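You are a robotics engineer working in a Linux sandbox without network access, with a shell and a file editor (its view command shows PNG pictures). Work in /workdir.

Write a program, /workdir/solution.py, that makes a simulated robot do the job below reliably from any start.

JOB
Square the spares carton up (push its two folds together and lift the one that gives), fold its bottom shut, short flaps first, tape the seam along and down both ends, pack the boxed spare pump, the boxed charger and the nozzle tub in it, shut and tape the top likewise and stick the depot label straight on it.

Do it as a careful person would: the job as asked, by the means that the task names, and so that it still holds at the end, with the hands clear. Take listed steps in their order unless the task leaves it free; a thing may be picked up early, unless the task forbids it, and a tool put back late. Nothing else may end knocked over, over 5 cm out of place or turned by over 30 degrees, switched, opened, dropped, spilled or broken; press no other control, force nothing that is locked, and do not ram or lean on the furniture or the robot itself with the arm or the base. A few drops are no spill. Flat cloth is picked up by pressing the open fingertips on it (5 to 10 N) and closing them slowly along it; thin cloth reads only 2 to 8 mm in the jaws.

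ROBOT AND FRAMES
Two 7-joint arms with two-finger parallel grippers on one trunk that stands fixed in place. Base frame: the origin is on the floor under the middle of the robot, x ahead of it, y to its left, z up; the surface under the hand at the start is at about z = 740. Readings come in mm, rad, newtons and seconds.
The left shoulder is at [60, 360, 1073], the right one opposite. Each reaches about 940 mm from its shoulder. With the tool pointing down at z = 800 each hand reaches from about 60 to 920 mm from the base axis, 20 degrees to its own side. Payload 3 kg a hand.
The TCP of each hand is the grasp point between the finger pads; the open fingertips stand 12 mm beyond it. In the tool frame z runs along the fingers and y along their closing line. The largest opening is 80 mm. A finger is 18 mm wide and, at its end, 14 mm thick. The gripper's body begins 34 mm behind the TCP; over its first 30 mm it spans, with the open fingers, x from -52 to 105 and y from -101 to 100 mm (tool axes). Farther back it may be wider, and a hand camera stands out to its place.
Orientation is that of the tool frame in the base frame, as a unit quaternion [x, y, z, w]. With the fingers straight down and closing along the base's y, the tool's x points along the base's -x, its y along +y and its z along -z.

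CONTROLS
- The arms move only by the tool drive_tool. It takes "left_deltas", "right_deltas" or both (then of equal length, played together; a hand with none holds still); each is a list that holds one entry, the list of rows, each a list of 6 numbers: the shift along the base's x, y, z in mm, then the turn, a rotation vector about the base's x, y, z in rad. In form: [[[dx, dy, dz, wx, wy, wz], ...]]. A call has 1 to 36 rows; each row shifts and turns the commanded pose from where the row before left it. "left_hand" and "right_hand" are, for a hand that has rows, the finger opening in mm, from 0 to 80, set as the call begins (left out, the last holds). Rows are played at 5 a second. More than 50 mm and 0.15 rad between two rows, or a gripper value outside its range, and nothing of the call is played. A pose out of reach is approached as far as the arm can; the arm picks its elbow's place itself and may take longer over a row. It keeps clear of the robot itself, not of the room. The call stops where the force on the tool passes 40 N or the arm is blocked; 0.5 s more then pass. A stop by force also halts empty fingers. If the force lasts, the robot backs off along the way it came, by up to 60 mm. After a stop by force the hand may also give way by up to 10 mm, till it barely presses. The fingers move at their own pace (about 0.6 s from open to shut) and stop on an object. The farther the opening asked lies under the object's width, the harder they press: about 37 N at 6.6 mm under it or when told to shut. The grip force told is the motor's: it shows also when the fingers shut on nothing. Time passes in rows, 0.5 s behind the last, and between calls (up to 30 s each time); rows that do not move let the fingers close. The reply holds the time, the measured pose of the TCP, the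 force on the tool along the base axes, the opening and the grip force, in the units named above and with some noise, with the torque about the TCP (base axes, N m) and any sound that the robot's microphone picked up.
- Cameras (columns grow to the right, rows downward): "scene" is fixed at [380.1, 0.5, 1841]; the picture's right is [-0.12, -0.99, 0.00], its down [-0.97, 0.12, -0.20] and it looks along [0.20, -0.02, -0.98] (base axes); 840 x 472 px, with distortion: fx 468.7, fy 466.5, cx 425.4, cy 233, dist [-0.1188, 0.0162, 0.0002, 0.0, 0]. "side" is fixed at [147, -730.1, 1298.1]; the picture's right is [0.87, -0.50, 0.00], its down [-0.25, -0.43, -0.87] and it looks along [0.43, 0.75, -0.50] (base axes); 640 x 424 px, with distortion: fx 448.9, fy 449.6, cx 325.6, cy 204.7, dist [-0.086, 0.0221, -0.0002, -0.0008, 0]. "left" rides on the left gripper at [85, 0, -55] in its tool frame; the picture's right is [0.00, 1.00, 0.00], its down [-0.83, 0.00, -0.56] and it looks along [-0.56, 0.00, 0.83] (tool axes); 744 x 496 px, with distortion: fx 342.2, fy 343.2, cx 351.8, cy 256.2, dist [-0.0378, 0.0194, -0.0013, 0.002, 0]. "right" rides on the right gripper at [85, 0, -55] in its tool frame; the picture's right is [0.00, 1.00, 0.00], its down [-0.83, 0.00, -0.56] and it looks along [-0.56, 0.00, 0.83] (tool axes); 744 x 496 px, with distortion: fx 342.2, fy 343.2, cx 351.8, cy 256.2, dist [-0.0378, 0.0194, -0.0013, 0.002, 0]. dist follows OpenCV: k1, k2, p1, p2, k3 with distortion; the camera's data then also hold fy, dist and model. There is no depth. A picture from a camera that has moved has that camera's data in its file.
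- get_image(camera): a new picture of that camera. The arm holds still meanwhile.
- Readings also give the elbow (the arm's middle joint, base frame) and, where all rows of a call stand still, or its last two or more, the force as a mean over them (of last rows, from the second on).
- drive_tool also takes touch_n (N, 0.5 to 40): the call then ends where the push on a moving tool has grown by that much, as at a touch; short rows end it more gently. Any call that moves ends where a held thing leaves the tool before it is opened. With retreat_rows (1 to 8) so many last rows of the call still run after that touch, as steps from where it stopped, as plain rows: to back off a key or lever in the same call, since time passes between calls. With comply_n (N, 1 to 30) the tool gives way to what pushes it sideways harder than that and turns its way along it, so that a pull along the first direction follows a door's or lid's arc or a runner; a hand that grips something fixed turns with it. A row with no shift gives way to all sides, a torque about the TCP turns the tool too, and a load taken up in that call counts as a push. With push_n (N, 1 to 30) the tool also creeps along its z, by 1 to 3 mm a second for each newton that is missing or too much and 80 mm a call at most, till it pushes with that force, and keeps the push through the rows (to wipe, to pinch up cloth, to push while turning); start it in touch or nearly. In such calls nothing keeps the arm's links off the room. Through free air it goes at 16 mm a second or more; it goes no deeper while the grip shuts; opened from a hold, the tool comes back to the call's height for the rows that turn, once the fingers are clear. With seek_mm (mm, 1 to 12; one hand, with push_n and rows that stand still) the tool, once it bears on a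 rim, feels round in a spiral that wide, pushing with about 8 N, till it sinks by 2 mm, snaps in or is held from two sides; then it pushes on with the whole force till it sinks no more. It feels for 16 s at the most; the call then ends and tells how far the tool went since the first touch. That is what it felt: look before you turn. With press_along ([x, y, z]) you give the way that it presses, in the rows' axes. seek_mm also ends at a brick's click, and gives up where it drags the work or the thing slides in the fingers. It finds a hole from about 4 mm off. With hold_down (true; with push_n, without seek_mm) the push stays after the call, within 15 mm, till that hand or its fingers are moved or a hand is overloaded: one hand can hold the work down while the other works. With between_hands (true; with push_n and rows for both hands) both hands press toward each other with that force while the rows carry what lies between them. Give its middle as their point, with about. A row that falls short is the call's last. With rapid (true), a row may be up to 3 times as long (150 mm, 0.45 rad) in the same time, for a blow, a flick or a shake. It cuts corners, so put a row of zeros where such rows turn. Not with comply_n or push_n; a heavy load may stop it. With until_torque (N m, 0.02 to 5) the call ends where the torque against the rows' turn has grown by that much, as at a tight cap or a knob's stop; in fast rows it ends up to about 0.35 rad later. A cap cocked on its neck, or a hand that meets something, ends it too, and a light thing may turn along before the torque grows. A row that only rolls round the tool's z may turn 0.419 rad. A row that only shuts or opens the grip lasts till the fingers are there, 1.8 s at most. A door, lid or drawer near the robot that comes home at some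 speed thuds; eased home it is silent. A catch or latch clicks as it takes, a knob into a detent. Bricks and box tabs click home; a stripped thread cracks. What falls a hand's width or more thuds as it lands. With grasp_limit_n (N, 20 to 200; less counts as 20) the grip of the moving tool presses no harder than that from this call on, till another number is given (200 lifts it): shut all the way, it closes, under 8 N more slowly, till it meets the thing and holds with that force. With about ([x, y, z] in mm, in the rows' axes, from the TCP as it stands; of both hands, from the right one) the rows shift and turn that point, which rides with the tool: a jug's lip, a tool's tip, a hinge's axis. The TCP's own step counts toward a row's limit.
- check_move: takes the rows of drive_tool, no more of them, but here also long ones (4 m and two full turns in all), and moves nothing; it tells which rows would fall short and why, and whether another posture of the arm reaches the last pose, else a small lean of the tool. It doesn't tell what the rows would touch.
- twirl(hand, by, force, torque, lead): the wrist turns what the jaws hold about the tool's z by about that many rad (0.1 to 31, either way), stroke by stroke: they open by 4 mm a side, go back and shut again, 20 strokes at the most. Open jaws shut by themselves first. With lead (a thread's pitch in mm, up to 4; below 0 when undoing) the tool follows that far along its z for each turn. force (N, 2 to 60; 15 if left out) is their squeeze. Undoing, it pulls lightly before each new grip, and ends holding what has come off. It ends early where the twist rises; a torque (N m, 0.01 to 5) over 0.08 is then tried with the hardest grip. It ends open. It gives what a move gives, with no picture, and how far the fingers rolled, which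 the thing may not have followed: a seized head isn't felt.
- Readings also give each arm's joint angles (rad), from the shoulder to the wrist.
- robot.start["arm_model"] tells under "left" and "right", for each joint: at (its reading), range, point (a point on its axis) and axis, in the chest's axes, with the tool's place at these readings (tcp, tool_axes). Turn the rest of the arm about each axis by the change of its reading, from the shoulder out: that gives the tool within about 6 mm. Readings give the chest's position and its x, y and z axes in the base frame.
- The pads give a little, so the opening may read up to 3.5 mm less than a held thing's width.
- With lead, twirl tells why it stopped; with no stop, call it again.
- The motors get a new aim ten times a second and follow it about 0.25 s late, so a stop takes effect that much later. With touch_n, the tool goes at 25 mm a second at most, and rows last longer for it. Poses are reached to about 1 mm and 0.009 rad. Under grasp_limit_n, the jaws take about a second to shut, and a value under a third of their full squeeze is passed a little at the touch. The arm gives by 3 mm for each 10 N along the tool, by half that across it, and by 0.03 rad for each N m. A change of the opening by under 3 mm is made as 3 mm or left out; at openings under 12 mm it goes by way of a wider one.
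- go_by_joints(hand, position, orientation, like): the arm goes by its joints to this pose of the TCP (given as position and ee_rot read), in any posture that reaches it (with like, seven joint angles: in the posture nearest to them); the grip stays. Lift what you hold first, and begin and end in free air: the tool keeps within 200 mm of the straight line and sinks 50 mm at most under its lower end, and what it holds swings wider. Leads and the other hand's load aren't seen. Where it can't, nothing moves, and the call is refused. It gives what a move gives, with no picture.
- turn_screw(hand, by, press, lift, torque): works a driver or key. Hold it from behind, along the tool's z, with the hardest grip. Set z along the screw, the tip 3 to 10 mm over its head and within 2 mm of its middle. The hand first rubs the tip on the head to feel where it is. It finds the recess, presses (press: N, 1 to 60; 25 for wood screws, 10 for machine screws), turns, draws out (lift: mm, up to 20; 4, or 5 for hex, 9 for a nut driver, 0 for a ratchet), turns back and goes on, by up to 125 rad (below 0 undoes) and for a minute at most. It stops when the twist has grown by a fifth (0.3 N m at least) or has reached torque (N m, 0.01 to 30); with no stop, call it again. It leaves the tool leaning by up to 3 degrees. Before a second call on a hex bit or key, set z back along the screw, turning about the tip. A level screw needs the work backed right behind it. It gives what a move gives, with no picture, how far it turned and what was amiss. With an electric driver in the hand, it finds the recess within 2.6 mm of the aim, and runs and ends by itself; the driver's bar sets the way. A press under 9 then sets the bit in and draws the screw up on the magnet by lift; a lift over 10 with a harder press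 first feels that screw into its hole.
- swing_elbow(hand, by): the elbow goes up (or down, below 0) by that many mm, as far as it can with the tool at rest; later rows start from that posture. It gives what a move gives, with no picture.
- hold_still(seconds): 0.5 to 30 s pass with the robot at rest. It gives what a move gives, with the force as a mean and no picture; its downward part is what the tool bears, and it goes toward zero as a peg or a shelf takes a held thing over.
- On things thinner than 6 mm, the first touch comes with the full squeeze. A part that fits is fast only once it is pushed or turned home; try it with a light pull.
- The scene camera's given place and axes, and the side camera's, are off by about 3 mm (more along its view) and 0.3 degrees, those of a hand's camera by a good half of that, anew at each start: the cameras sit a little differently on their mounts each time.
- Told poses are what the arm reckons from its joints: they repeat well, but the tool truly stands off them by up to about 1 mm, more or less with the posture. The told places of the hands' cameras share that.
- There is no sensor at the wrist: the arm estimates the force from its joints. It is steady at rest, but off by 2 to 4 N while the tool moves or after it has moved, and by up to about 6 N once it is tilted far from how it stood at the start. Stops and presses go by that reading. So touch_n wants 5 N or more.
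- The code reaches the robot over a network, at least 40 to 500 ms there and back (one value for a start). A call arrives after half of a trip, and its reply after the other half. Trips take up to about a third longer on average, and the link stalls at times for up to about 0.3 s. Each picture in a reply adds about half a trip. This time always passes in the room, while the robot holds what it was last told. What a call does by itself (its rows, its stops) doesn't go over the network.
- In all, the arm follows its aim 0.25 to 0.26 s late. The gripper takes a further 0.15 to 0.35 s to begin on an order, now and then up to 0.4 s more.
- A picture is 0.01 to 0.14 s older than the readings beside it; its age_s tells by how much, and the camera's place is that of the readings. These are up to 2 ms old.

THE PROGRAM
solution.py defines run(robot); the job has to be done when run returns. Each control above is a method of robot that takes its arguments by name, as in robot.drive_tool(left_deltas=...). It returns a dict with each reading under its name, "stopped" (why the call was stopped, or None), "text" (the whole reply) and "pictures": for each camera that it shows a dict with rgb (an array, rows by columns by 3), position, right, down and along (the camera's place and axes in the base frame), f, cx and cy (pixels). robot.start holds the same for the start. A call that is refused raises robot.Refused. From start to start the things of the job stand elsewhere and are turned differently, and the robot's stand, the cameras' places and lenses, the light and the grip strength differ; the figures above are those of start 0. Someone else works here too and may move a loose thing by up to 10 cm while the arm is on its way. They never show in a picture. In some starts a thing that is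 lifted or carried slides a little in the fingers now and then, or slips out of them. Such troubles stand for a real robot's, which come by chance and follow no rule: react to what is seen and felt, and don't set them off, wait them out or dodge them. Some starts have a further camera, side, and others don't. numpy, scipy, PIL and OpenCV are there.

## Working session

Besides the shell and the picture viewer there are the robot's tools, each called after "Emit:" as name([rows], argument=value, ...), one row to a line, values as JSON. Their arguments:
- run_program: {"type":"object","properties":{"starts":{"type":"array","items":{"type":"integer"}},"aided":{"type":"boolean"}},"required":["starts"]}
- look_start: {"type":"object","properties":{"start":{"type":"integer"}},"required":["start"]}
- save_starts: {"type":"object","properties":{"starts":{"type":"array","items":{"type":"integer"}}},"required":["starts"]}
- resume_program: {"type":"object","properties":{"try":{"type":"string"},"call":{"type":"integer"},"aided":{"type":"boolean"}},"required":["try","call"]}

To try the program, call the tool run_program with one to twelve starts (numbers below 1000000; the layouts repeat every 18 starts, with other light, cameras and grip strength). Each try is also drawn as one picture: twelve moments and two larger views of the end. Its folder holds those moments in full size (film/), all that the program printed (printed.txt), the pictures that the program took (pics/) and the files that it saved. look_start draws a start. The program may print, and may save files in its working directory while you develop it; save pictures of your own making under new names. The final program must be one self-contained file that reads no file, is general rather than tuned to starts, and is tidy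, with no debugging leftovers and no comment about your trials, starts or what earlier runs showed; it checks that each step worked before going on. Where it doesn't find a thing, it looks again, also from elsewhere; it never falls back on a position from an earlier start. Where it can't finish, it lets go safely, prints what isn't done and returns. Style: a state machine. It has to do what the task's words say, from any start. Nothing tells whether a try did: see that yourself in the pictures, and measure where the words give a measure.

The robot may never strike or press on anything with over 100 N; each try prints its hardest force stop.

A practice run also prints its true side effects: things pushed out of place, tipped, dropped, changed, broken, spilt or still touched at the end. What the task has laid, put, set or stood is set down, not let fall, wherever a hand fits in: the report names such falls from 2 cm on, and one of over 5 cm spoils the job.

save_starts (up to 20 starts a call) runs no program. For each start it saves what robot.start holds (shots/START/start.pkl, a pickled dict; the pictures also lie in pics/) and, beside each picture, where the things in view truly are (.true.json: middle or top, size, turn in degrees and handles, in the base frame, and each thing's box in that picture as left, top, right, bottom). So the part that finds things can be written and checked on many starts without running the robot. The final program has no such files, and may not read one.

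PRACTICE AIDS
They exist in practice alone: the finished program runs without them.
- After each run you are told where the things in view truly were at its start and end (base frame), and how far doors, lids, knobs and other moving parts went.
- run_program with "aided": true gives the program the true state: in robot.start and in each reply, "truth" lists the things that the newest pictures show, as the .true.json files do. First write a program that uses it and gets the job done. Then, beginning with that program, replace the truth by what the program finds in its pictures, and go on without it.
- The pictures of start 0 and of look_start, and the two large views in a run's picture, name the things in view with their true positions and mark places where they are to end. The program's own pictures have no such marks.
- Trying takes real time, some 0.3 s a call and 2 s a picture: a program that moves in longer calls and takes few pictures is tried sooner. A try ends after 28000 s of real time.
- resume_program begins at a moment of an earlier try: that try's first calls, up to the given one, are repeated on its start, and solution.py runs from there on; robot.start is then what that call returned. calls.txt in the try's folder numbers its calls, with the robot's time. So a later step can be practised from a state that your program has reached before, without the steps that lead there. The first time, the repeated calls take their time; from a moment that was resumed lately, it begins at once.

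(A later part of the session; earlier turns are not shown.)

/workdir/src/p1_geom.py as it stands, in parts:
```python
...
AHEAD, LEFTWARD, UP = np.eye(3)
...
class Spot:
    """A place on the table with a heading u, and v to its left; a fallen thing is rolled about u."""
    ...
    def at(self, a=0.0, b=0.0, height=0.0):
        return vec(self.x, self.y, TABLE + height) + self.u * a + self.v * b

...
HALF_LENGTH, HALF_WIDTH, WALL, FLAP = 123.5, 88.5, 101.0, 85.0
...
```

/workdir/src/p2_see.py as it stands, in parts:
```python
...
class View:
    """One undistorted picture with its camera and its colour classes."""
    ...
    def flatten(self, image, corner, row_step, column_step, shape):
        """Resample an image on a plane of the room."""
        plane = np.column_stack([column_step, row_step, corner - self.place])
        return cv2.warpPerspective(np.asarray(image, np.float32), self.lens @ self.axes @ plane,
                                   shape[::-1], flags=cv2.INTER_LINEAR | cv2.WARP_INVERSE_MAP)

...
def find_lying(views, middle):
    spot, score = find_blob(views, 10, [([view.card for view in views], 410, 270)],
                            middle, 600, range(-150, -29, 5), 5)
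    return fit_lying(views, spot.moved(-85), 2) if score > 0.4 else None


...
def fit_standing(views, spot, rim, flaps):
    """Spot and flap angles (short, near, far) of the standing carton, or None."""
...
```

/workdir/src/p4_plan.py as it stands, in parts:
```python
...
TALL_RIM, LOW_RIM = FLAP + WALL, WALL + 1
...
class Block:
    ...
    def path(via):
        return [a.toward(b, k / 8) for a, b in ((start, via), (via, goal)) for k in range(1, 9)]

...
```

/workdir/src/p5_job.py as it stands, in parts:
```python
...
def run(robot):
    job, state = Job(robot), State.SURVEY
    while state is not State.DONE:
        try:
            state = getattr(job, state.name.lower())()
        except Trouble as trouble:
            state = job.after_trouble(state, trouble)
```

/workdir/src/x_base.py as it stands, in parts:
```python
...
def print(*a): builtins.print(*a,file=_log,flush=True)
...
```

View /workdir/runs/081_start112/film.png

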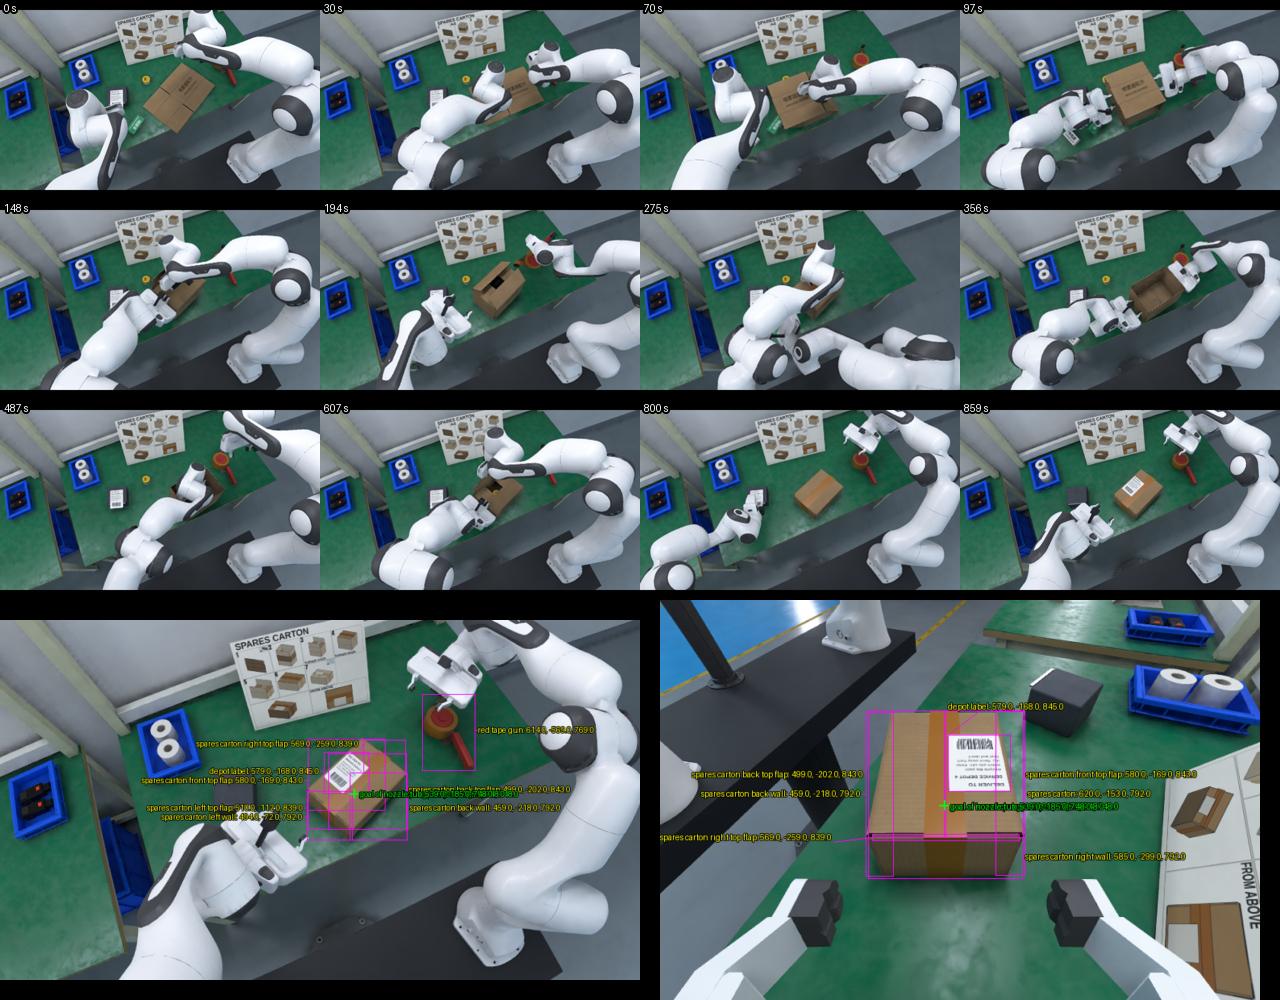

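```bash
cd /workdir && cp solution.py solution_081.py && ls runs/081_start112 runs/081_start112/film && ls runs/081_start112/pics | wc -l && ls runs/081_start112/pics | tail -12 && head -30 runs/081_start112/calls.txt
```

```text
runs/081_start112:
calls.txt
film
film.png
pics
printed.txt
solution.py

runs/081_start112/film:
00_0s.png
01_30s.png
02_70s.png
03_97s.png
04_148s.png
05_194s.png
06_275s.png
07_356s.png
08_487s.png
09_607s.png
10_800s.png
11_859s.png
128
398_right.json
398_right.png
401_left.json
401_left.png
411_right.json
411_right.png
413_right.json
413_right.png
429_left.json
429_left.png
430_right.json
430_right.png
1 3.4 s go_by_joints
2 5.4 s go_by_joints
3 5.5 s get_image
4 5.8 s get_image
5 19.2 s drive_tool
6 19.3 s get_image
7 19.5 s get_image
8 23.2 s drive_tool
9 24.8 s drive_tool
10 28.6 s drive_tool
11 30.0 s drive_tool
12 31.4 s drive_tool
13 31.5 s get_image
14 31.7 s get_image
15 33.9 s drive_tool
16 34.0 s get_image
17 34.1 s get_image
18 35.9 s drive_tool
19 39.3 s drive_tool
20 43.5 s drive_tool
21 46.3 s drive_tool
22 47.1 s drive_tool
23 48.9 s drive_tool
24 48.9 s get_image
25 49.1 s get_image
26 54.0 s drive_tool
27 55.6 s drive_tool
28 62.2 s drive_tool
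29 63.2 s drive_tool
30 66.6 s drive_tool
```

```bash
cd /workdir && cat > ends.py <<'EOF'
#!/usr/bin/env python3
import sys, glob, cv2, numpy as np
runs = sorted(glob.glob('runs/%s*' % sys.argv[1]), key=lambda r:int(r.split('start')[1]))
tiles=[]
for r in runs:
    row=[]
    for h in ('left','right'):
        f=sorted(glob.glob(r+'/pics/*_%s.png'%h))[-1]
        im=cv2.imread(f)[95:385,225:485].copy()
        cv2.putText(im,r.split('start')[1]+h[0],(3,16),0,0.55,(0,255,255),2)
        row.append(im)
    tiles.append(np.hstack(row))
while len(tiles)%3: tiles.append(tiles[0]*0)
cv2.imwrite('tmp/m.png',np.vstack([np.hstack(tiles[i:i+3]) for i in range(0,len(tiles),3)]))
EOF
chmod +x ends.py && ./ends.py 081 && python3 -c "
import cv2
im=cv2.imread('runs/081_start112/film/11_859s.png'); print(im.shape)
"
```

```text
(400, 640, 3)
```

View /workdir/tmp/m.png

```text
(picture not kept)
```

```bash
cd /workdir && cmp solution.py solution_081.py && ls runs/081_start112/pics/*.png | xargs -n1 basename | tr '\n' ' ' && grep -n "swing_elbow" runs/081_start1*/calls.txt
```

```text
000_left.png 000_right.png 000_scene.png 000_side.png 004_left.png 005_right.png 008_left.png 009_right.png 017_left.png 018_right.png 020_left.png 021_right.png 031_left.png 032_right.png 047_left.png 048_right.png 067_left.png 069_right.png 090_left.png 091_right.png 095_right.png 104_right.png 105_left.png 111_right.png 158_right.png 162_left.png 163_right.png 180_left.png 181_right.png 186_left.png 193_left.png 207_left.png 212_left.png 213_right.png 217_left.png 236_left.png 237_right.png 241_left.png 247_left.png 254_left.png 268_left.png 272_left.png 273_right.png 278_left.png 286_left.png 295_left.png 299_left.png 300_right.png 310_left.png 311_right.png 328_left.png 329_right.png 332_right.png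 341_right.png 342_left.png 347_right.png 393_right.png 397_left.png 398_right.png 401_left.png 411_right.png 413_right.png 429_left.png 430_right.png runs/081_start112/calls.txt:104:104 252.6 s swing_elbow
runs/081_start112/calls.txt:323:323 708.9 s swing_elbow
runs/081_start113/calls.txt:106:106 287.3 s swing_elbow
runs/081_start113/calls.txt:401:401 969.4 s swing_elbow
runs/081_start114/calls.txt:109:109 281.9 s swing_elbow
runs/081_start114/calls.txt:331:331 789.0 s swing_elbow
runs/081_start115/calls.txt:129:129 341.3 s swing_elbow
runs/081_start115/calls.txt:336:336 847.9 s swing_elbow
runs/081_start116/calls.txt:108:108 255.0 s swing_elbow
runs/081_start116/calls.txt:289:289 661.5 s swing_elbow
runs/081_start117/calls.txt:189:189 420.9 s swing_elbow
runs/081_start117/calls.txt:475:475 1020.9 s swing_elbow
runs/081_start118/calls.txt:124:124 314.2 s swing_elbow
runs/081_start118/calls.txt:340:340 791.4 s swing_elbow
runs/081_start119/calls.txt:157:157 343.3 s swing_elbow
runs/081_start119/calls.txt:357:357 777.5 s swing_elbow
runs/081_start120/calls.txt:122:122 308.4 s swing_elbow
runs/081_start120/calls.txt:312:312 762.2 s swing_elbow
runs/081_start121/calls.txt:216:216 474.5 s swing_elbow
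runs/081_start121/calls.txt:460:460 1007.2 s swing_elbow
runs/081_start122/calls.txt:144:144 324.4 s swing_elbow
runs/081_start122/calls.txt:345:345 747.7 s swing_elbow
runs/081_start123/calls.txt:144:144 323.8 s swing_elbow
runs/081_start123/calls.txt:353:353 777.5 s swing_elbow
```

```bash
cd /workdir && cat > bottoms.py <<'EOF'
#!/usr/bin/env python3
import sys, glob, cv2, numpy as np
runs = sorted(glob.glob('runs/%s*' % sys.argv[1]), key=lambda r:int(r.split('start')[1]))
tiles=[]
for r in runs:
    calls=[l.split()[-1] for l in open(r+'/calls.txt')]
    pics=[p for p in sorted(glob.glob(r+'/pics/*.png')) if '/000_' not in p]
    idx=[i for i,c in enumerate(calls) if c=='get_image']
    if 'swing_elbow' not in calls: continue
    sw=calls.index('swing_elbow')
    k=next(k for k in range(len(idx)-1) if idx[k]>sw and idx[k+1]==idx[k]+1 and 'left' in pics[k] and calls[idx[k]-1]=='drive_tool')
    row=[]
    for f,h in zip(pics[k:k+2],'lr'):
        im=cv2.imread(f)[95:385,225:485].copy()
        cv2.putText(im,r.split('start')[1]+h,(3,16),0,0.55,(0,255,255),2)
        row.append(im)
    tiles.append(np.hstack(row))
while len(tiles)%3: tiles.append(tiles[0]*0)
cv2.imwrite('tmp/m.png',np.vstack([np.hstack(tiles[i:i+3]) for i in range(0,len(tiles),3)]))
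EOF
chmod +x bottoms.py && ./bottoms.py 081
```

```text
(no output)
```

View /workdir/tmp/m.png

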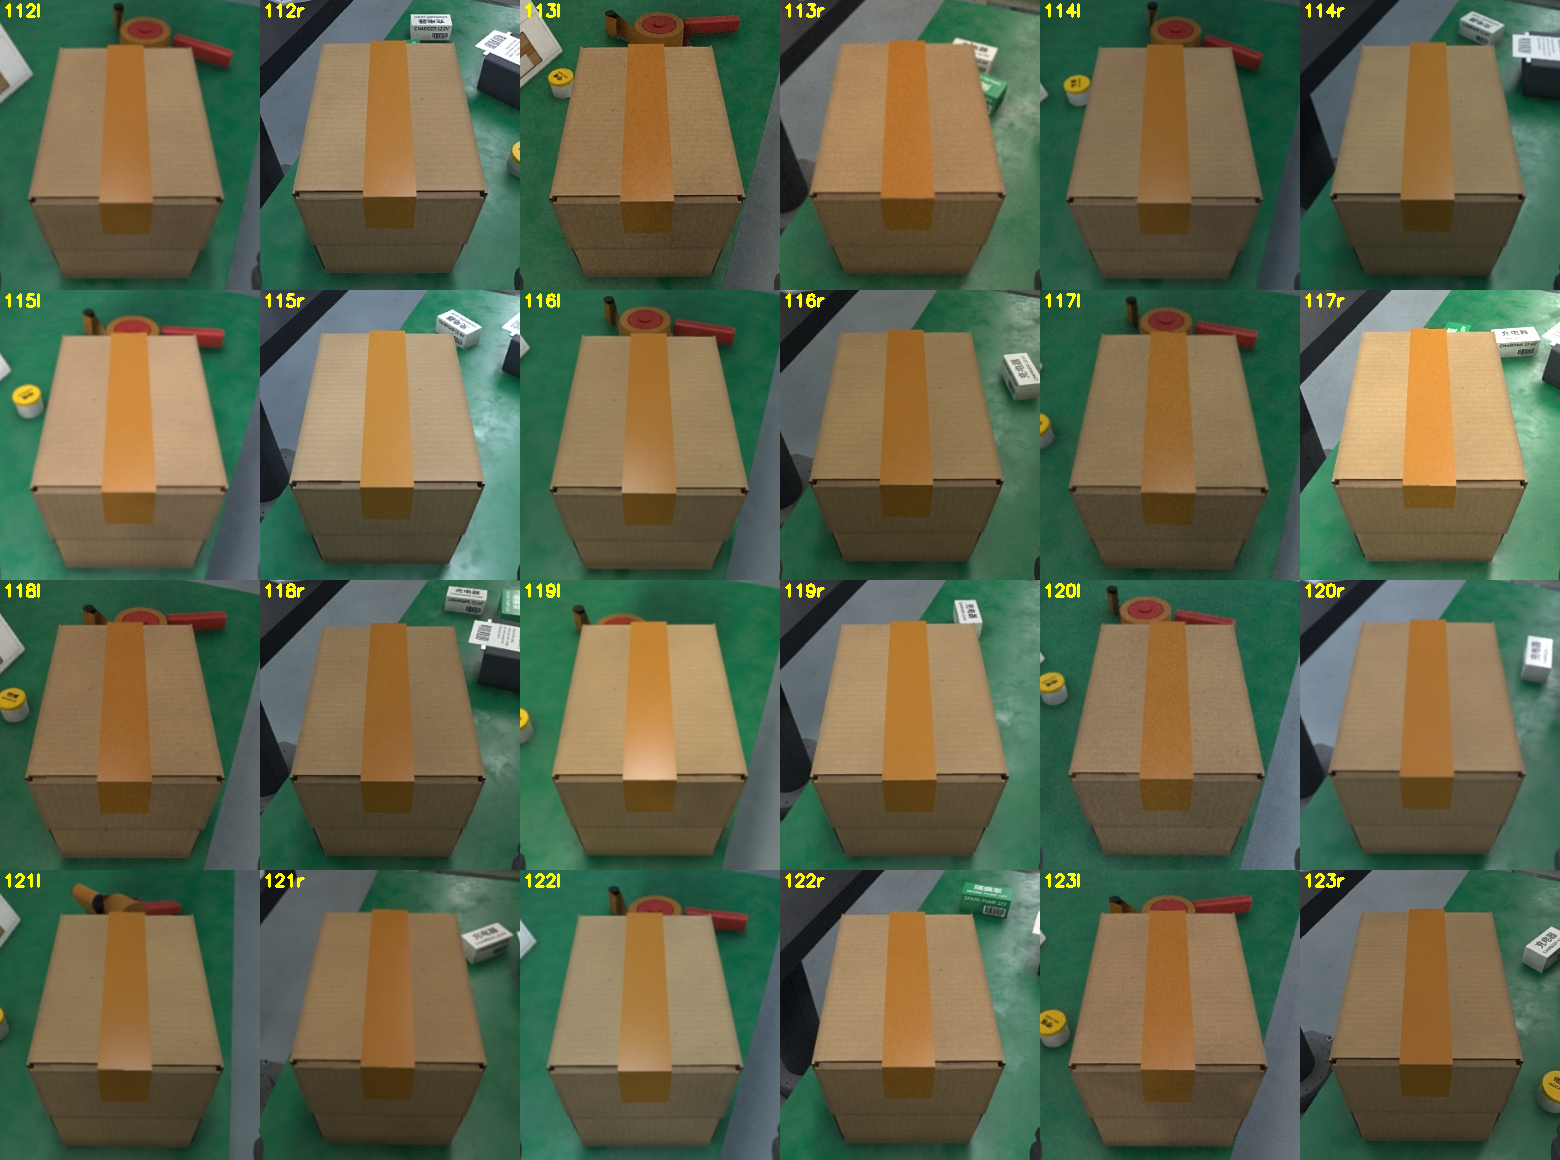

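```bash
cd /workdir && python3 -c "
import cv2, numpy as np, glob
ims=[cv2.imread(f) for f in ['runs/081_start112/pics/005_right.png','runs/081_start113/pics/005_right.png','runs/081_start117/pics/005_right.png','runs/081_start118/pics/005_right.png']]
print([None if i is None else i.shape for i in ims])
ims=[i for i in ims if i is not None]
while len(ims)<4: ims.append(ims[0]*0)
cv2.imwrite('tmp/m.png',np.vstack([np.hstack(ims[:2]),np.hstack(ims[2:])]))
"; ls tmp | grep -i -E "board|sheet|card" ; ls *.png 2>/dev/null
```

```text
[(496, 744, 3), (496, 744, 3), (496, 744, 3), (496, 744, 3)]
```

View /workdir/tmp/m.png

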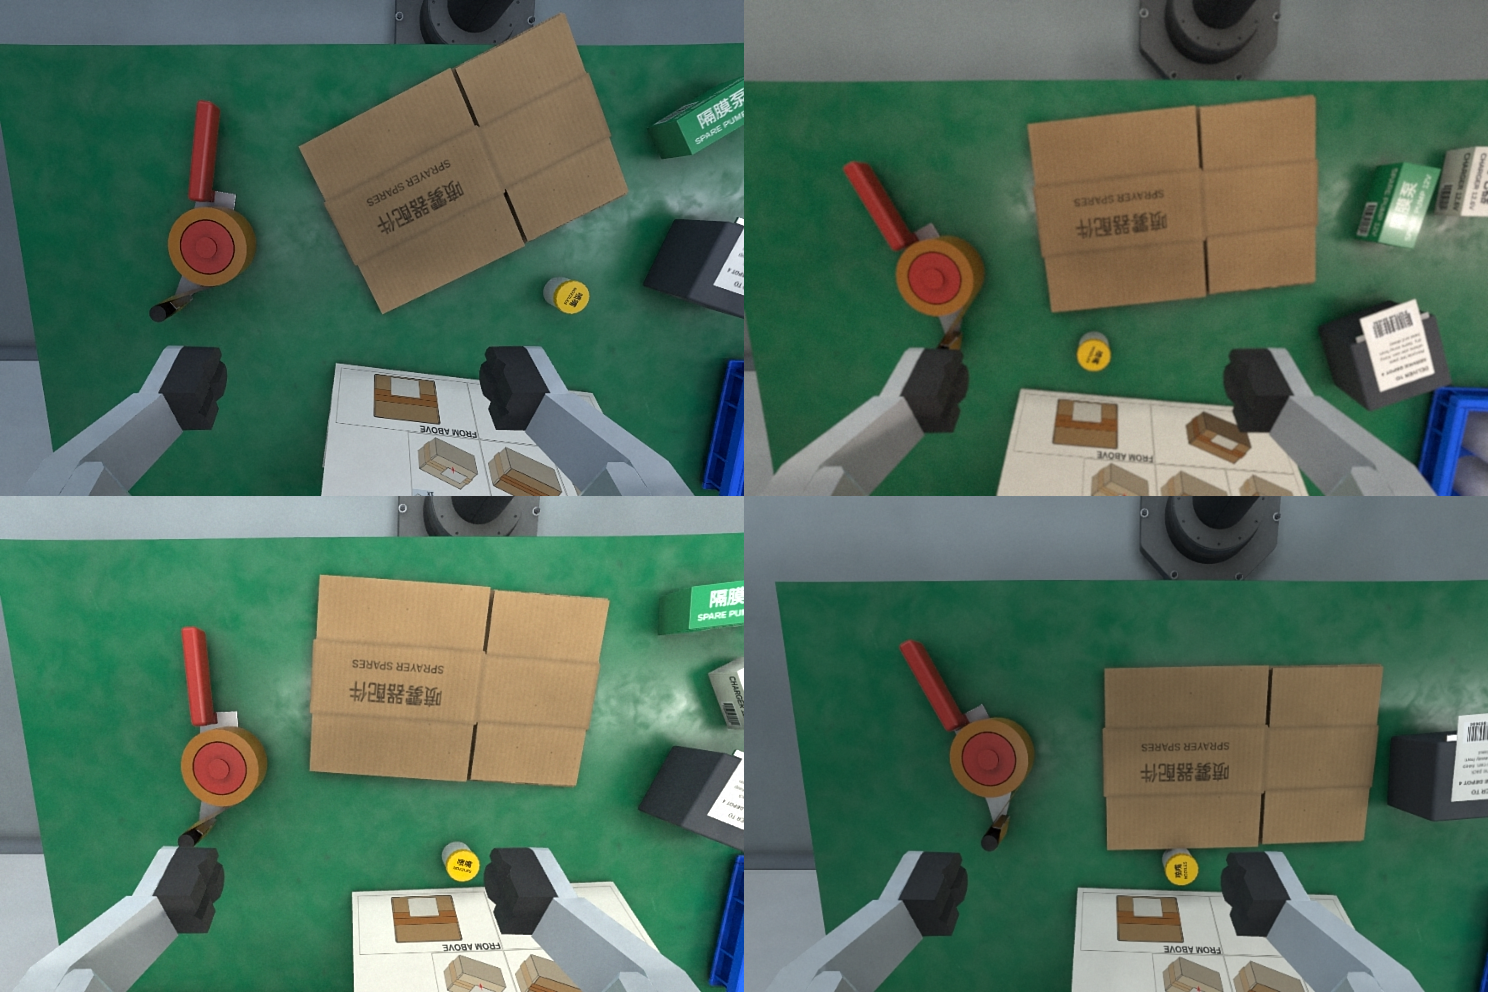

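```bash
cd /workdir && for s in 117 118; do ls runs/081_start$s/pics/*.png | xargs -n1 basename | sed 's/.png//' | tr '\n' ' '; echo; done; sed -n 186,215p runs/081_start112/calls.txt | tr '\n' ';'; cat > mont.py <<'EOF'
#!/usr/bin/env python3
import sys, cv2, numpy as np
cols=int(sys.argv[1]); sc=float(sys.argv[2]); ims=[]; run=None
for a in sys.argv[3:]:
    if 'start' in a: run=a; continue
    im=cv2.resize(cv2.imread('runs/%s/pics/%s.png'%(run,a)),None,fx=sc,fy=sc,interpolation=cv2.INTER_AREA)
    cv2.putText(im,run[4:]+' '+a,(3,16),0,0.55,(0,255,255),2); ims.append(im)
while len(ims)%cols: ims.append(ims[0]*0)
cv2.imwrite('tmp/m.png',np.vstack([np.hstack(ims[i:i+cols]) for i in range(0,len(ims),cols)]))
EOF
chmod +x mont.py; ./mont.py 3 0.7 081_start112 004_left 186_left 217_left 237_right 241_left 247_left
```

```text
000_left 000_right 000_scene 000_side 004_left 005_right 009_left 010_right 013_left 014_right 022_left 023_right 031_right 041_right 047_left 048_right 057_left 058_right 072_left 073_right 092_left 093_right 113_left 114_right 118_right 139_left 140_right 145_left 146_right 151_right 163_left 164_right 182_left 183_right 186_right 195_right 196_left 202_right 254_right 258_left 259_right 276_left 277_right 281_left 300_left 301_right 305_left 309_left 310_right 315_left 322_left 336_left 340_left 341_right 345_left 353_left 366_left 371_left 372_right 376_right 383_right 392_right 396_left 397_right 406_left 407_right 424_left 425_right 429_right 448_left 449_right 453_left 454_right 459_right 470_left 471_right 488_left 489_right 492_right 500_right 501_left 506_right 553_right 558_left 559_right 562_left 571_right 573_right 589_left 590_right 
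000_left 000_right 000_scene 000_side 004_left 005_right 009_left 010_right 013_left 014_right 022_left 023_right 031_right 041_right 047_left 049_right 058_left 059_right 073_left 074_right 093_left 094_right 114_left 115_right 119_right 128_right 129_left 135_right 181_right 185_left 186_right 203_left 204_right 208_left 216_left 230_left 234_left 235_right 240_left 259_left 260_right 264_left 269_left 277_left 291_left 295_left 296_right 300_right 308_right 316_right 320_left 321_right 331_left 332_right 349_left 350_right 353_right 362_right 363_left 368_right 413_right 417_left 418_right 421_left 431_right 433_right 449_left 450_right 
186 435.3 s hold_still;187 436.1 s drive_tool;188 438.1 s drive_tool;189 438.9 s drive_tool;190 440.6 s go_by_joints;191 441.5 s go_by_joints;192 442.3 s go_by_joints;193 443.1 s go_by_joints;194 443.8 s drive_tool;195 447.4 s go_by_joints;196 449.3 s go_by_joints;197 450.1 s drive_tool;198 450.2 s get_image;199 450.4 s get_image;200 453.7 s go_by_joints;201 456.9 s go_by_joints;202 458.1 s drive_tool;203 458.2 s get_image;204 460.3 s drive_tool;205 461.1 s go_by_joints;206 462.4 s go_by_joints;207 463.6 s drive_tool;208 463.7 s get_image;209 466.2 s drive_tool;210 468.2 s drive_tool;211 470.5 s drive_tool;212 471.6 s hold_still;213 474.4 s drive_tool;214 478.6 s drive_tool;215 478.7 s get_image;
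```

View /workdir/tmp/m.png

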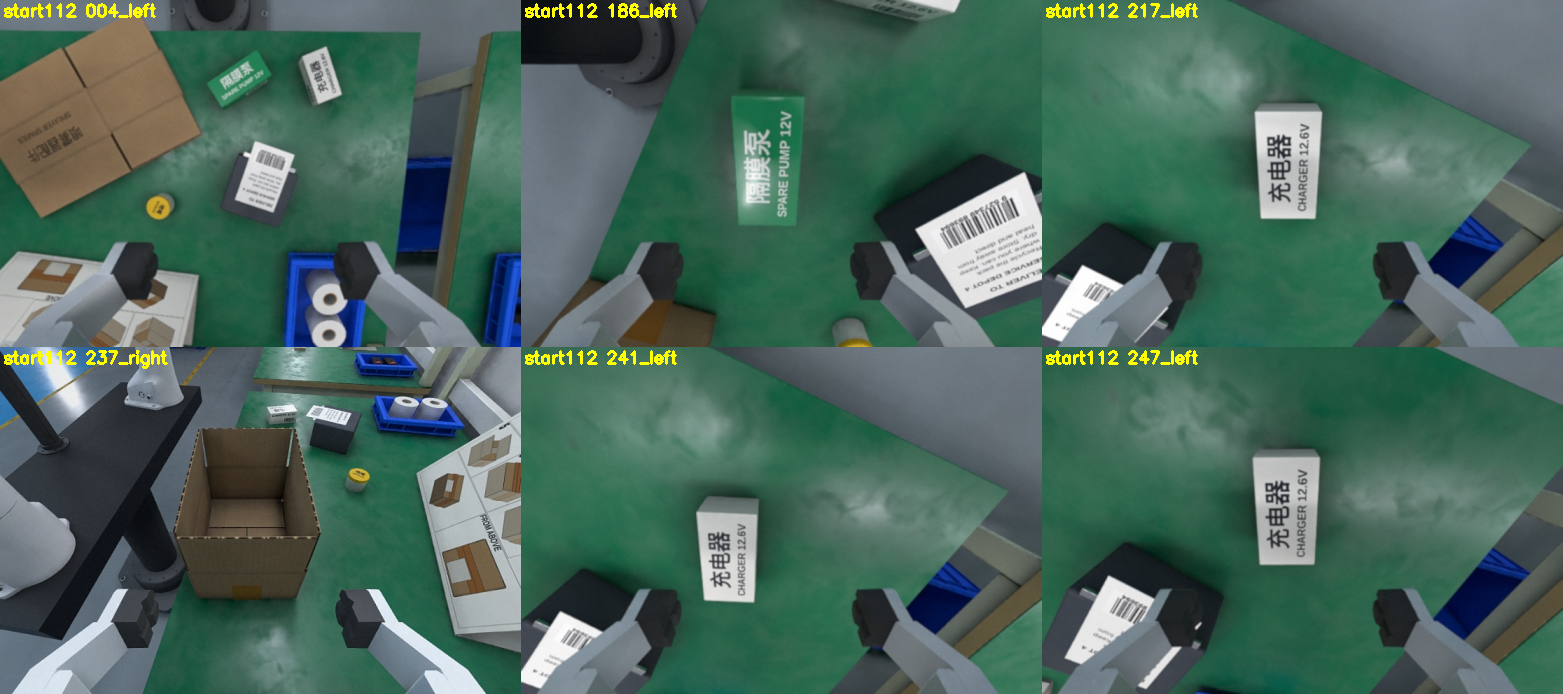

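```bash
cd /workdir && sed -n 174,190p runs/081_start112/calls.txt | tr '\n' ';'; echo; ./mont.py 3 0.7 081_start118 240_left 264_left 230_left 291_left 316_right 081_start117 281_left 305_left 315_left 202_right
```

```text
174 419.4 s drive_tool;175 419.5 s get_image;176 419.7 s get_image;177 423.2 s go_by_joints;178 426.4 s go_by_joints;179 427.6 s drive_tool;180 427.7 s get_image;181 430.2 s drive_tool;182 431.6 s drive_tool;183 432.4 s drive_tool;184 433.4 s hold_still;185 434.2 s drive_tool;186 435.3 s hold_still;187 436.1 s drive_tool;188 438.1 s drive_tool;189 438.9 s drive_tool;190 440.6 s go_by_joints;
```

View /workdir/tmp/m.png

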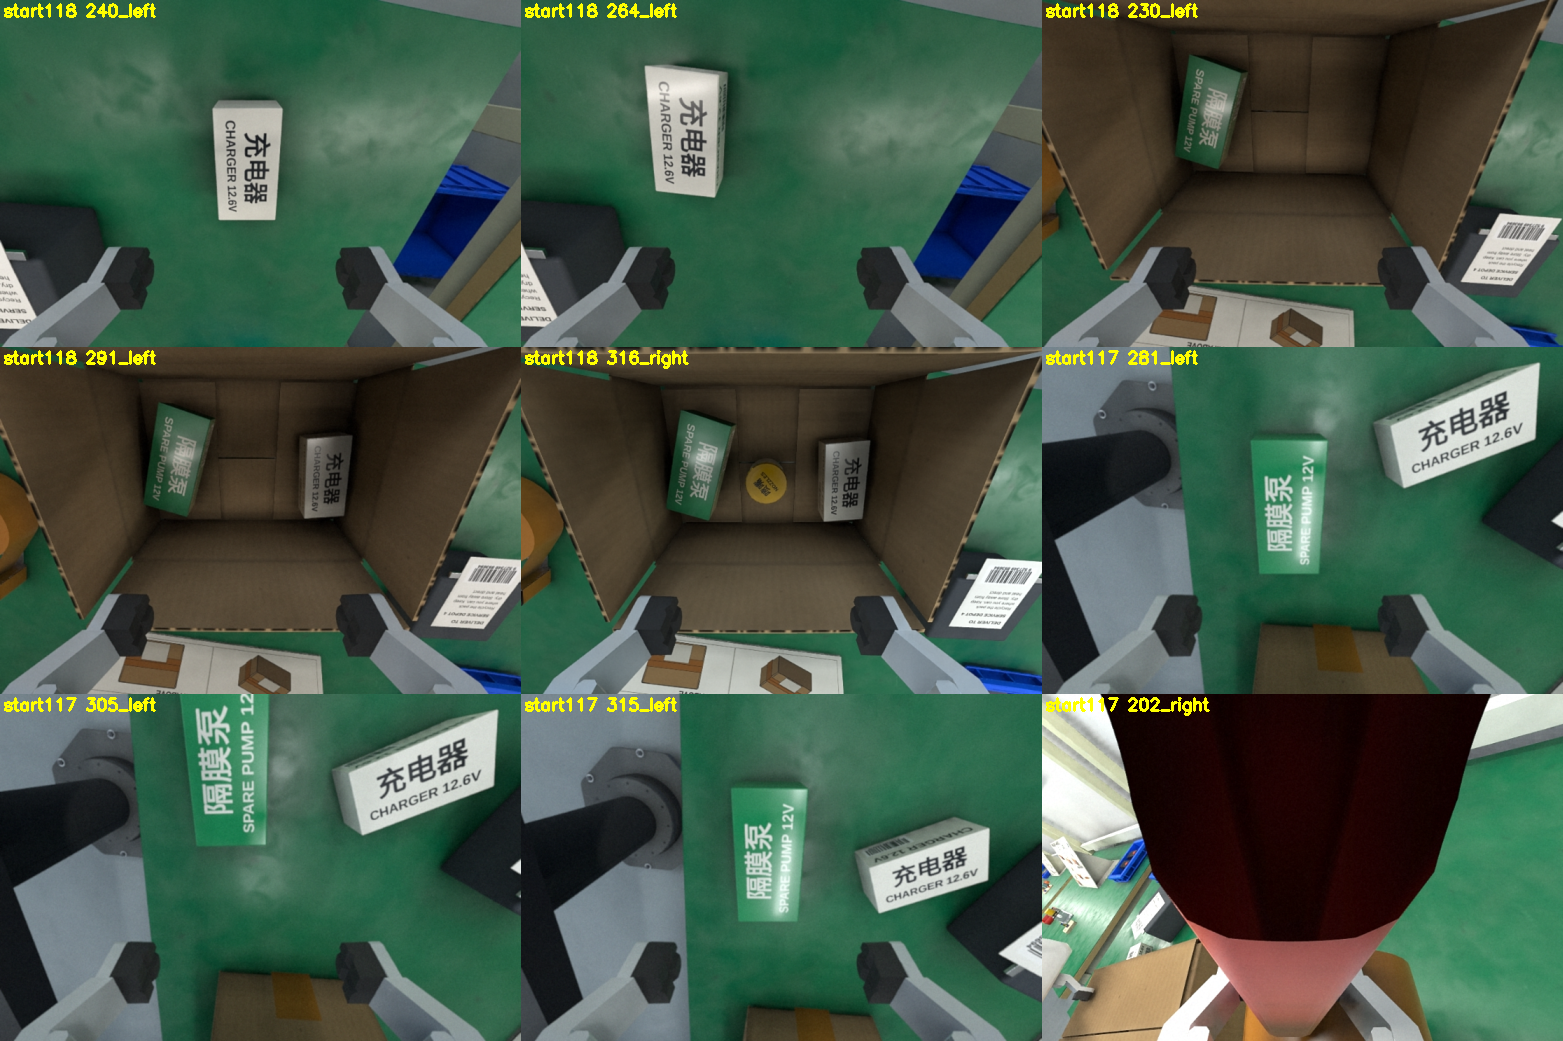

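```bash
cd /workdir && cat runs/081_start117/pics/258_left.json; cat > tails.py <<'EOF'
#!/usr/bin/env python3
import sys, glob, cv2, json, numpy as np
from solution_081 import *
runs = sorted(glob.glob('runs/%s*' % sys.argv[1]), key=lambda r:int(r.split('start')[1]))
def load(f):
    d=json.load(open(f[:-3]+'json')); d['rgb']=cv2.imread(f)[:,:,::-1]; return View(d)
tiles=[]
for r in runs:
    calls=[l.split()[-1] for l in open(r+'/calls.txt')]
    pics=[p for p in sorted(glob.glob(r+'/pics/*.png')) if '/000_' not in p]
    idx=[i for i,c in enumerate(calls) if c=='get_image']
    if 'swing_elbow' not in calls: continue
    sw=calls.index('swing_elbow')
    k=next(k for k in range(len(idx)-1) if idx[k]>sw and idx[k+1]==idx[k]+1 and 'left' in pics[k] and calls[idx[k]-1]=='drive_tool')
    out=[]; row=[]
    for fs,rim in ((pics[k:k+2],TALL_RIM),(pics[-2:],LOW_RIM)):
        vs=[load(f) for f in fs]
        mid=(vs[0].place+vs[1].place)/2; d=vs[1].place-vs[0].place
        f=fit_standing(vs,Spot(mid[0],mid[1],np.degrees(np.arctan2(d[1],d[0]))),rim,(90,90,90))
        if not f: out.append(None); continue
        sp=f[0]
        for v,s in zip(vs,(-1,1)):
            a=(sp.at(s*HALF_LENGTH,-60,rim+3),-UP,sp.v,(110,120))
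            t=v.flatten(v.tone,*a); dd=t[:,48:72].mean(1)-t[:,5:25].mean(1)
            on=dd>0.5*np.median(dd[10:25])
            n=10
            while n<110 and on[n]: n+=1
            out.append(n); row.append(v.flatten(v.rgb,*a)[:,:,::-1]*1.6)
    print(r[5:],'bottom L/R, top(+bottom) L/R',out)
    while len(row)<4: row.append(row[0]*0)
    im=np.hstack(row).clip(0,255).astype(np.uint8).copy(); cv2.putText(im,r.split('start')[1],(3,100),0,0.5,(0,255,255),1); tiles.append(im)
while len(tiles)%3: tiles.append(tiles[0]*0)
cv2.imwrite('tmp/m.png',np.vstack([np.hstack(tiles[i:i+3]) for i in range(0,len(tiles),3)]))
EOF
chmod +x tails.py; ./tails.py 081
```

```text
{"position": [435.8, 62.3, 1186.5], "right": [-0.9243, -0.3817, -0.0034], "down": [-0.2956, 0.7214, -0.6262], "along": [0.2415, -0.5778, -0.7796], "f": 342.2, "cx": 351.8, "cy": 256.2, "fy": 343.2, "dist": [-0.0378, 0.0194, -0.0013, 0.002, 0], "model": "radial", "age_s": 0.074}081_start112 bottom L/R, top(+bottom) L/R [63, 55, 104, 110]
081_start113 bottom L/R, top(+bottom) L/R [61, 58, 108, 110]
081_start114 bottom L/R, top(+bottom) L/R [64, 62, 110, 110]
081_start115 bottom L/R, top(+bottom) L/R [65, 52, 110, 106]
081_start116 bottom L/R, top(+bottom) L/R [62, 53, 109, 103]
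081_start117 bottom L/R, top(+bottom) L/R [65, 35, 110, 60]
081_start118 bottom L/R, top(+bottom) L/R [64, 63, 110, 110]
081_start119 bottom L/R, top(+bottom) L/R [61, 61, 110, 110]
081_start120 bottom L/R, top(+bottom) L/R [58, 55, 103, 109]
081_start121 bottom L/R, top(+bottom) L/R [56, 58, 105, 109]
081_start122 bottom L/R, top(+bottom) L/R [68, 50, 110, 105]
081_start123 bottom L/R, top(+bottom) L/R [57, 48, 105, 96]
```

```bash
cd /workdir && for r in 071 073 074; do ./tails.py $r 2>&1 | cut -c1-90; done; cat src/tail.py | head -110; cat ctx.sh
```

```text
071_start57 bottom L/R, top(+bottom) L/R [54, 61, 104, 110]
071_start58 bottom L/R, top(+bottom) L/R [65, 54, 10, 10]
071_start59 bottom L/R, top(+bottom) L/R [67, 53, 110, 110]
071_start60 bottom L/R, top(+bottom) L/R [10, 10, 10, 10]
071_start61 bottom L/R, top(+bottom) L/R [62, 56, 110, 108]
071_start62 bottom L/R, top(+bottom) L/R [67, 54, 110, 110]
071_start64 bottom L/R, top(+bottom) L/R [65, 52, 108, 110]
071_start67 bottom L/R, top(+bottom) L/R [66, 55, 110, 107]
071_start68 bottom L/R, top(+bottom) L/R [60, 52, 110, 102]
071_start69 bottom L/R, top(+bottom) L/R [65, 56, 110, 107]
073_start60 bottom L/R, top(+bottom) L/R [58, 59, 105, 110]
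073_start70 bottom L/R, top(+bottom) L/R [66, 58, 110, 108]
073_start71 bottom L/R, top(+bottom) L/R [64, 61, 110, 110]
073_start72 bottom L/R, top(+bottom) L/R [67, 55, 109, 110]
073_start73 bottom L/R, top(+bottom) L/R [65, 58, 110, 110]
073_start74 bottom L/R, top(+bottom) L/R [58, 53, 108, 104]
073_start76 bottom L/R, top(+bottom) L/R [59, 61, 109, 110]
073_start81 bottom L/R, top(+bottom) L/R [62, 54, 107, 110]
073_start83 bottom L/R, top(+bottom) L/R [67, 55, 109, 110]
073_start84 bottom L/R, top(+bottom) L/R [58, 60, 107, 110]
074_start100 bottom L/R, top(+bottom) L/R [62, 52, 110, 104]
074_start101 bottom L/R, top(+bottom) L/R [66, 49, 110, 106]
074_start102 bottom L/R, top(+bottom) L/R [67, 51, 110, 107]
074_start103 bottom L/R, top(+bottom) L/R [67, 52, 110, 104]
074_start104 bottom L/R, top(+bottom) L/R [66, 52, 110, 104]
074_start105 bottom L/R, top(+bottom) L/R [67, 61, 110, 110]
074_start106 bottom L/R, top(+bottom) L/R [64, 59, 110, 110]
074_start107 bottom L/R, top(+bottom) L/R [68, 57, 10, 10]
074_start108 bottom L/R, top(+bottom) L/R [67, 57, 110, 110]
074_start109 bottom L/R, top(+bottom) L/R [65, 54, 110, 110]
074_start110 bottom L/R, top(+bottom) L/R [63, 55, 110, 109]
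074_start111 bottom L/R, top(+bottom) L/R [65, 62, 110, 110]


# ================= development tail (not part of the final program)
import sys, pickle, base64, time, traceback, builtins
np.set_printoptions(precision=1, suppress=True, linewidth=220)
_log = open("log.txt", "w")
def _p(*a): builtins.print(*a, file=_log, flush=True)
_D = dict(n=CFG.get("call", 0), T={}, fresh=set(), states=[])
def _I(v): return "(" + ",".join("%d" % round(float(a)) for a in v) + ")"
def _upd(r):
    _D["fresh"] = set()
    for t in r.get("truth", []): _D["T"][t["name"]] = t; _D["fresh"].add(t["name"])
def _truth():
    T, F = _D["T"], _D["fresh"]; o = []
    if "spares carton" in F: t = T["spares carton"]; o.append("C%s y%d t%d" % (_I(t["centre"]), t["yaw"], t["tilt"]))
    o += ["".join(w[0] for w in n.split()[2:]) + "=%d" % t["now"] for n, t in sorted(T.items())
          if "now" in t and n in F and ("left wall" in n or ("flap" in n and abs(t["now"]) > 3))]
    return " ".join(o)
def _where():
    f = sys._getframe(2)
    while f and not isinstance(f.f_locals.get("self"), Job) and f.f_code.co_name != "experiment": f = f.f_back
    return "%s:%d" % (f.f_code.co_name, f.f_lineno - f.f_code.co_firstlineno) if f else "?"
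class _Robot:
    def __init__(s, r): s.r = r; s.Refused = r.Refused; s.start = r.start; _upd(r.start)
    def __getattr__(s, name):
        def f(**kw):
            r = getattr(s.r, name)(**kw); _upd(r)
            _D["n"] += 1
            if name == "get_image": _D["pic"] = r["pictures"][kw["camera"]]
            if name in ("get_image", "check_move"): return r
            o = ["#%d %.0fs %s" % (_D["n"], r["time"], _where())]
            for h in HANDS:
                o.append("%s%s f%s w%.1f" % (h[0].upper(), _I(r[h + "_position"]), _I(r[h + "_contact_force"]), r[h + "_gripper_width"]))
            if "red tape gun" in _D["fresh"] and 15 < r["right_gripper_width"] < 36:
                o.append("g" + _I((vec(*_D["T"]["red tape gun"]["centre"]) - r["right_position"]) @ Rotation.from_quat(r["right_ee_rot"]).as_matrix() @ GUN_GRIP[1].T + GUN_GRIP[0]))
            o += [l for l in r["text"].splitlines() if "heard" in l]
            _p(*o, "|", _truth(), "| q", *[np.round(r[h + "_joint angles"], 2).tolist() for h in HANDS], "|", *[
                "%s%s y%d t%d" % (n.split()[-1], _I(t["centre"]), t["yaw"], t.get("tilt", 0)) for n, t in _D["T"].items() if n in _D["fresh"] and n.split()[-1] in ("gun", "pump", "charger", "tub", "label")])
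            if r["stopped"]: _p("!STOP", r["stopped"][:150])
            return r
        return f
_look = Arms.look
def _look2(self, hand):
    v = _look(self, hand); p = dict(_D["pic"]); p["position"] = v.place
    p["rgb"] = cv2.imencode(".jpg", np.ascontiguousarray(p["rgb"], np.uint8), [cv2.IMWRITE_JPEG_QUALITY, 93])[1]; p["clear"] = cv2.imencode(".png", v.clear)[1]
    p["cast"] = self.flaws[hand][1]; p["pose"] = self.pose(hand); p["width"] = self.width(hand)
    with open("views%d.pkl" % (_D["n"] // 100), "ab") as f: pickle.dump((_D["n"], hand, _where(), p), f)
    return v
Arms.look = _look2
def _show(v):
    if isinstance(v, Spot): return "S(%.1f,%.1f,%.1f%s)" % (v.x, v.y, v.yaw, " roll %d" % v.roll if v.roll else "")
    if isinstance(v, Grasp): return "G(%s %s gap %d yaw %d)" % (v.hand, _I(v.pose[0]), v.gap, v.yaw)
    if isinstance(v, (tuple, list)): return " ".join(_show(a) for a in v[-4:])
    if isinstance(v, float): return "%.2f" % v
    return str(v).replace("\n", "")
def _trace(name):
    g = globals()[name]
    def f(*a, **k):
        t = time.process_time(); r = g(*a, **k)
        key = a[0] if isinstance(a[0], str) else "carton" if name.startswith("fi") and "gun" not in name else ""
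        tr = [(_I(v["centre"]), v["yaw"], v.get("tilt")) for n, v in _D["T"].items() if n.split()[-1] == key]
        _p("  >%d" % _D["n"], name, key, _show(r), *tr, "%.1fs" % (time.process_time() - t)); return r
    globals()[name] = f
for _n in CFG["trace"]:
    if _n in globals(): _trace(_n)
def _enc(v):
    if isinstance(v, Spot): return ("__S", v.x, v.y, v.yaw, v.roll)
    if isinstance(v, State): return ("__E", v.name)
    if isinstance(v, Counter): return Counter({_enc(k): a for k, a in v.items()})
    if isinstance(v, dict): return {k: _enc(a) for k, a in v.items()}
    if isinstance(v, (list, tuple)): return type(v)(_enc(a) for a in v)
    return v
def _dec(v):
    if isinstance(v, tuple) and v and isinstance(v[0], str) and v[0] == "__S": return Spot(*v[1:])
    if isinstance(v, tuple) and v and isinstance(v[0], str) and v[0] == "__E": return State[v[1]]
    if isinstance(v, Counter): return Counter({_dec(k): a for k, a in v.items()})
    if isinstance(v, dict): return {k: _dec(a) for k, a in v.items()}
    if isinstance(v, (list, tuple)): return type(v)(_dec(a) for a in v)
    return v
class _End(BaseException): pass
def _state(name):
    g = getattr(Job, name)
    def f(self):
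        if CFG.get("state"):
            s = pickle.loads(base64.b64decode(CFG.pop("state")))
            self.__dict__.update(_dec(s["job"])); self.arms.aim = s["aim"]; self.arms.flaws = {h: m if isinstance(m, list) else [m, 0] for h, m in s["mount"].items()}
            if "experiment" in globals(): experiment(self); raise _End
            return State[CFG.get("goto") or s["name"].upper()]
        _D["states"].append(dict(name=name, n=_D["n"], job=pickle.loads(pickle.dumps(_enc({k: v for k, v in self.__dict__.items() if k != "arms"}))), aim=dict(self.arms.aim), mount=dict(self.arms.flaws)))
        pickle.dump(_D["states"], open("states.pkl", "wb"))
        _p("==", len(_D["states"]) - 1, name, "call", _D["n"], "grip", self.arms.reply.get("right_grip_force"))
        if name == CFG.get("until") and len(_D["states"]) > 1: raise _End
        try: return g(self)
        except Trouble as e: _p("!TROUBLE", name, str(e)[:150]); raise
    setattr(Job, name, f)
for _s in State:
    if hasattr(Job, _s.name.lower()): _state(_s.name.lower())
_run = run
def run(robot):
    try: _run(_Robot(robot))
    except _End: pass
    except Trouble as e: _p("!END", e)
    except Exception: _p("!CRASH", traceback.format_exc())
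def chk(arms, hand, path):
    rows = []; a = arms.aim[hand]
    for b in path:
        rows.append(np.r_[b[0] - a[0], Rotation.from_matrix(b[1] @ a[1].T).as_rotvec()].tolist()); a = b
    return arms.robot.check_move(**{hand + "_deltas": [rows]})["text"][:260].replace("\n", " ")
#!/bin/bash
# ctx.sh RUN PATTERN BEFORE HAND(L|R|B) [things regex]: compact context of a trouble
python3 - "$@" <<'P'
import sys,re,glob
run,pat,nb,h=sys.argv[1:5]; th=sys.argv[5] if sys.argv[5:] else 'NONE'
L=open(glob.glob('/workdir/runs/'+run+'*')[0]+'/log.txt').read().splitlines()
i=next(k for k,l in enumerate(L) if re.search(pat,l)); nb=int(nb)
for l in (L[max(0,i-nb):i+1] if nb>0 else L[i:i-nb]):
    if l[0]!='#': print(l[:170]); continue
    a,c,q,t=l.split('|'); qs=[x.replace(' ','') for x in re.findall(r'\[.*?\]',q)]
    if h=='L': a=re.sub(r'R\(.*? w[\d.]+','',a); qs=qs[:1]
    if h=='R': a=re.sub(r'L\(.*? w[\d.]+','',a,count=1); qs=qs[1:]
    print(re.sub(' +',' ',' '.join([a]+qs*('q' in th)+[c]*('C' in th)+re.findall(r'(?:%s)\(.*? t\d+'%th,t))))
P
```

```bash
cd /workdir && cat > tmp/arr.py <<'EOF'
import sys, glob, cv2, json, numpy as np
sys.path.insert(0,'/workdir')
from solution_081 import *
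def load(f):
    d=json.load(open(f[:-3]+'json')); d['rgb']=cv2.imread(f)[:,:,::-1]; return View(d)
for s in (119,121,123):
    pics=[p for p in sorted(glob.glob('runs/081_start%d/pics/*.png'%s)) if '/000_' not in p][:12]
    for k in range(0,12,2):
        if 'left' not in pics[k] or 'right' not in pics[k+1]: break
        f=find_lying([load(p) for p in pics[k:k+2]],Spot(620,-150))
        print(s,pics[k][-12:],f and (round(f[0].x),round(f[0].y),round(f[0].yaw),round(f[1])))
EOF
python3 tmp/arr.py
```

```text
119 003_left.png (588, -129, -76, 1)
119 008_left.png (591, -132, -77, 2)
119 017_left.png (537, -170, -92, 2)
119 036_left.png (537, -170, -92, 2)
119 045_left.png (525, -170, -90, 2)
121 004_left.png (599, -123, -55, 3)
121 008_left.png (602, -126, -55, 2)
121 017_left.png (614, -123, -87, 1)
121 036_left.png (614, -123, -86, 1)
121 045_left.png (604, -122, -90, 2)
123 004_left.png (612, -127, -67, 2)
123 008_left.png (616, -125, -68, 1)
123 017_left.png (604, -122, -91, 1)
123 036_left.png (604, -122, -91, 1)
123 045_left.png (591, -119, -90, 1)
```

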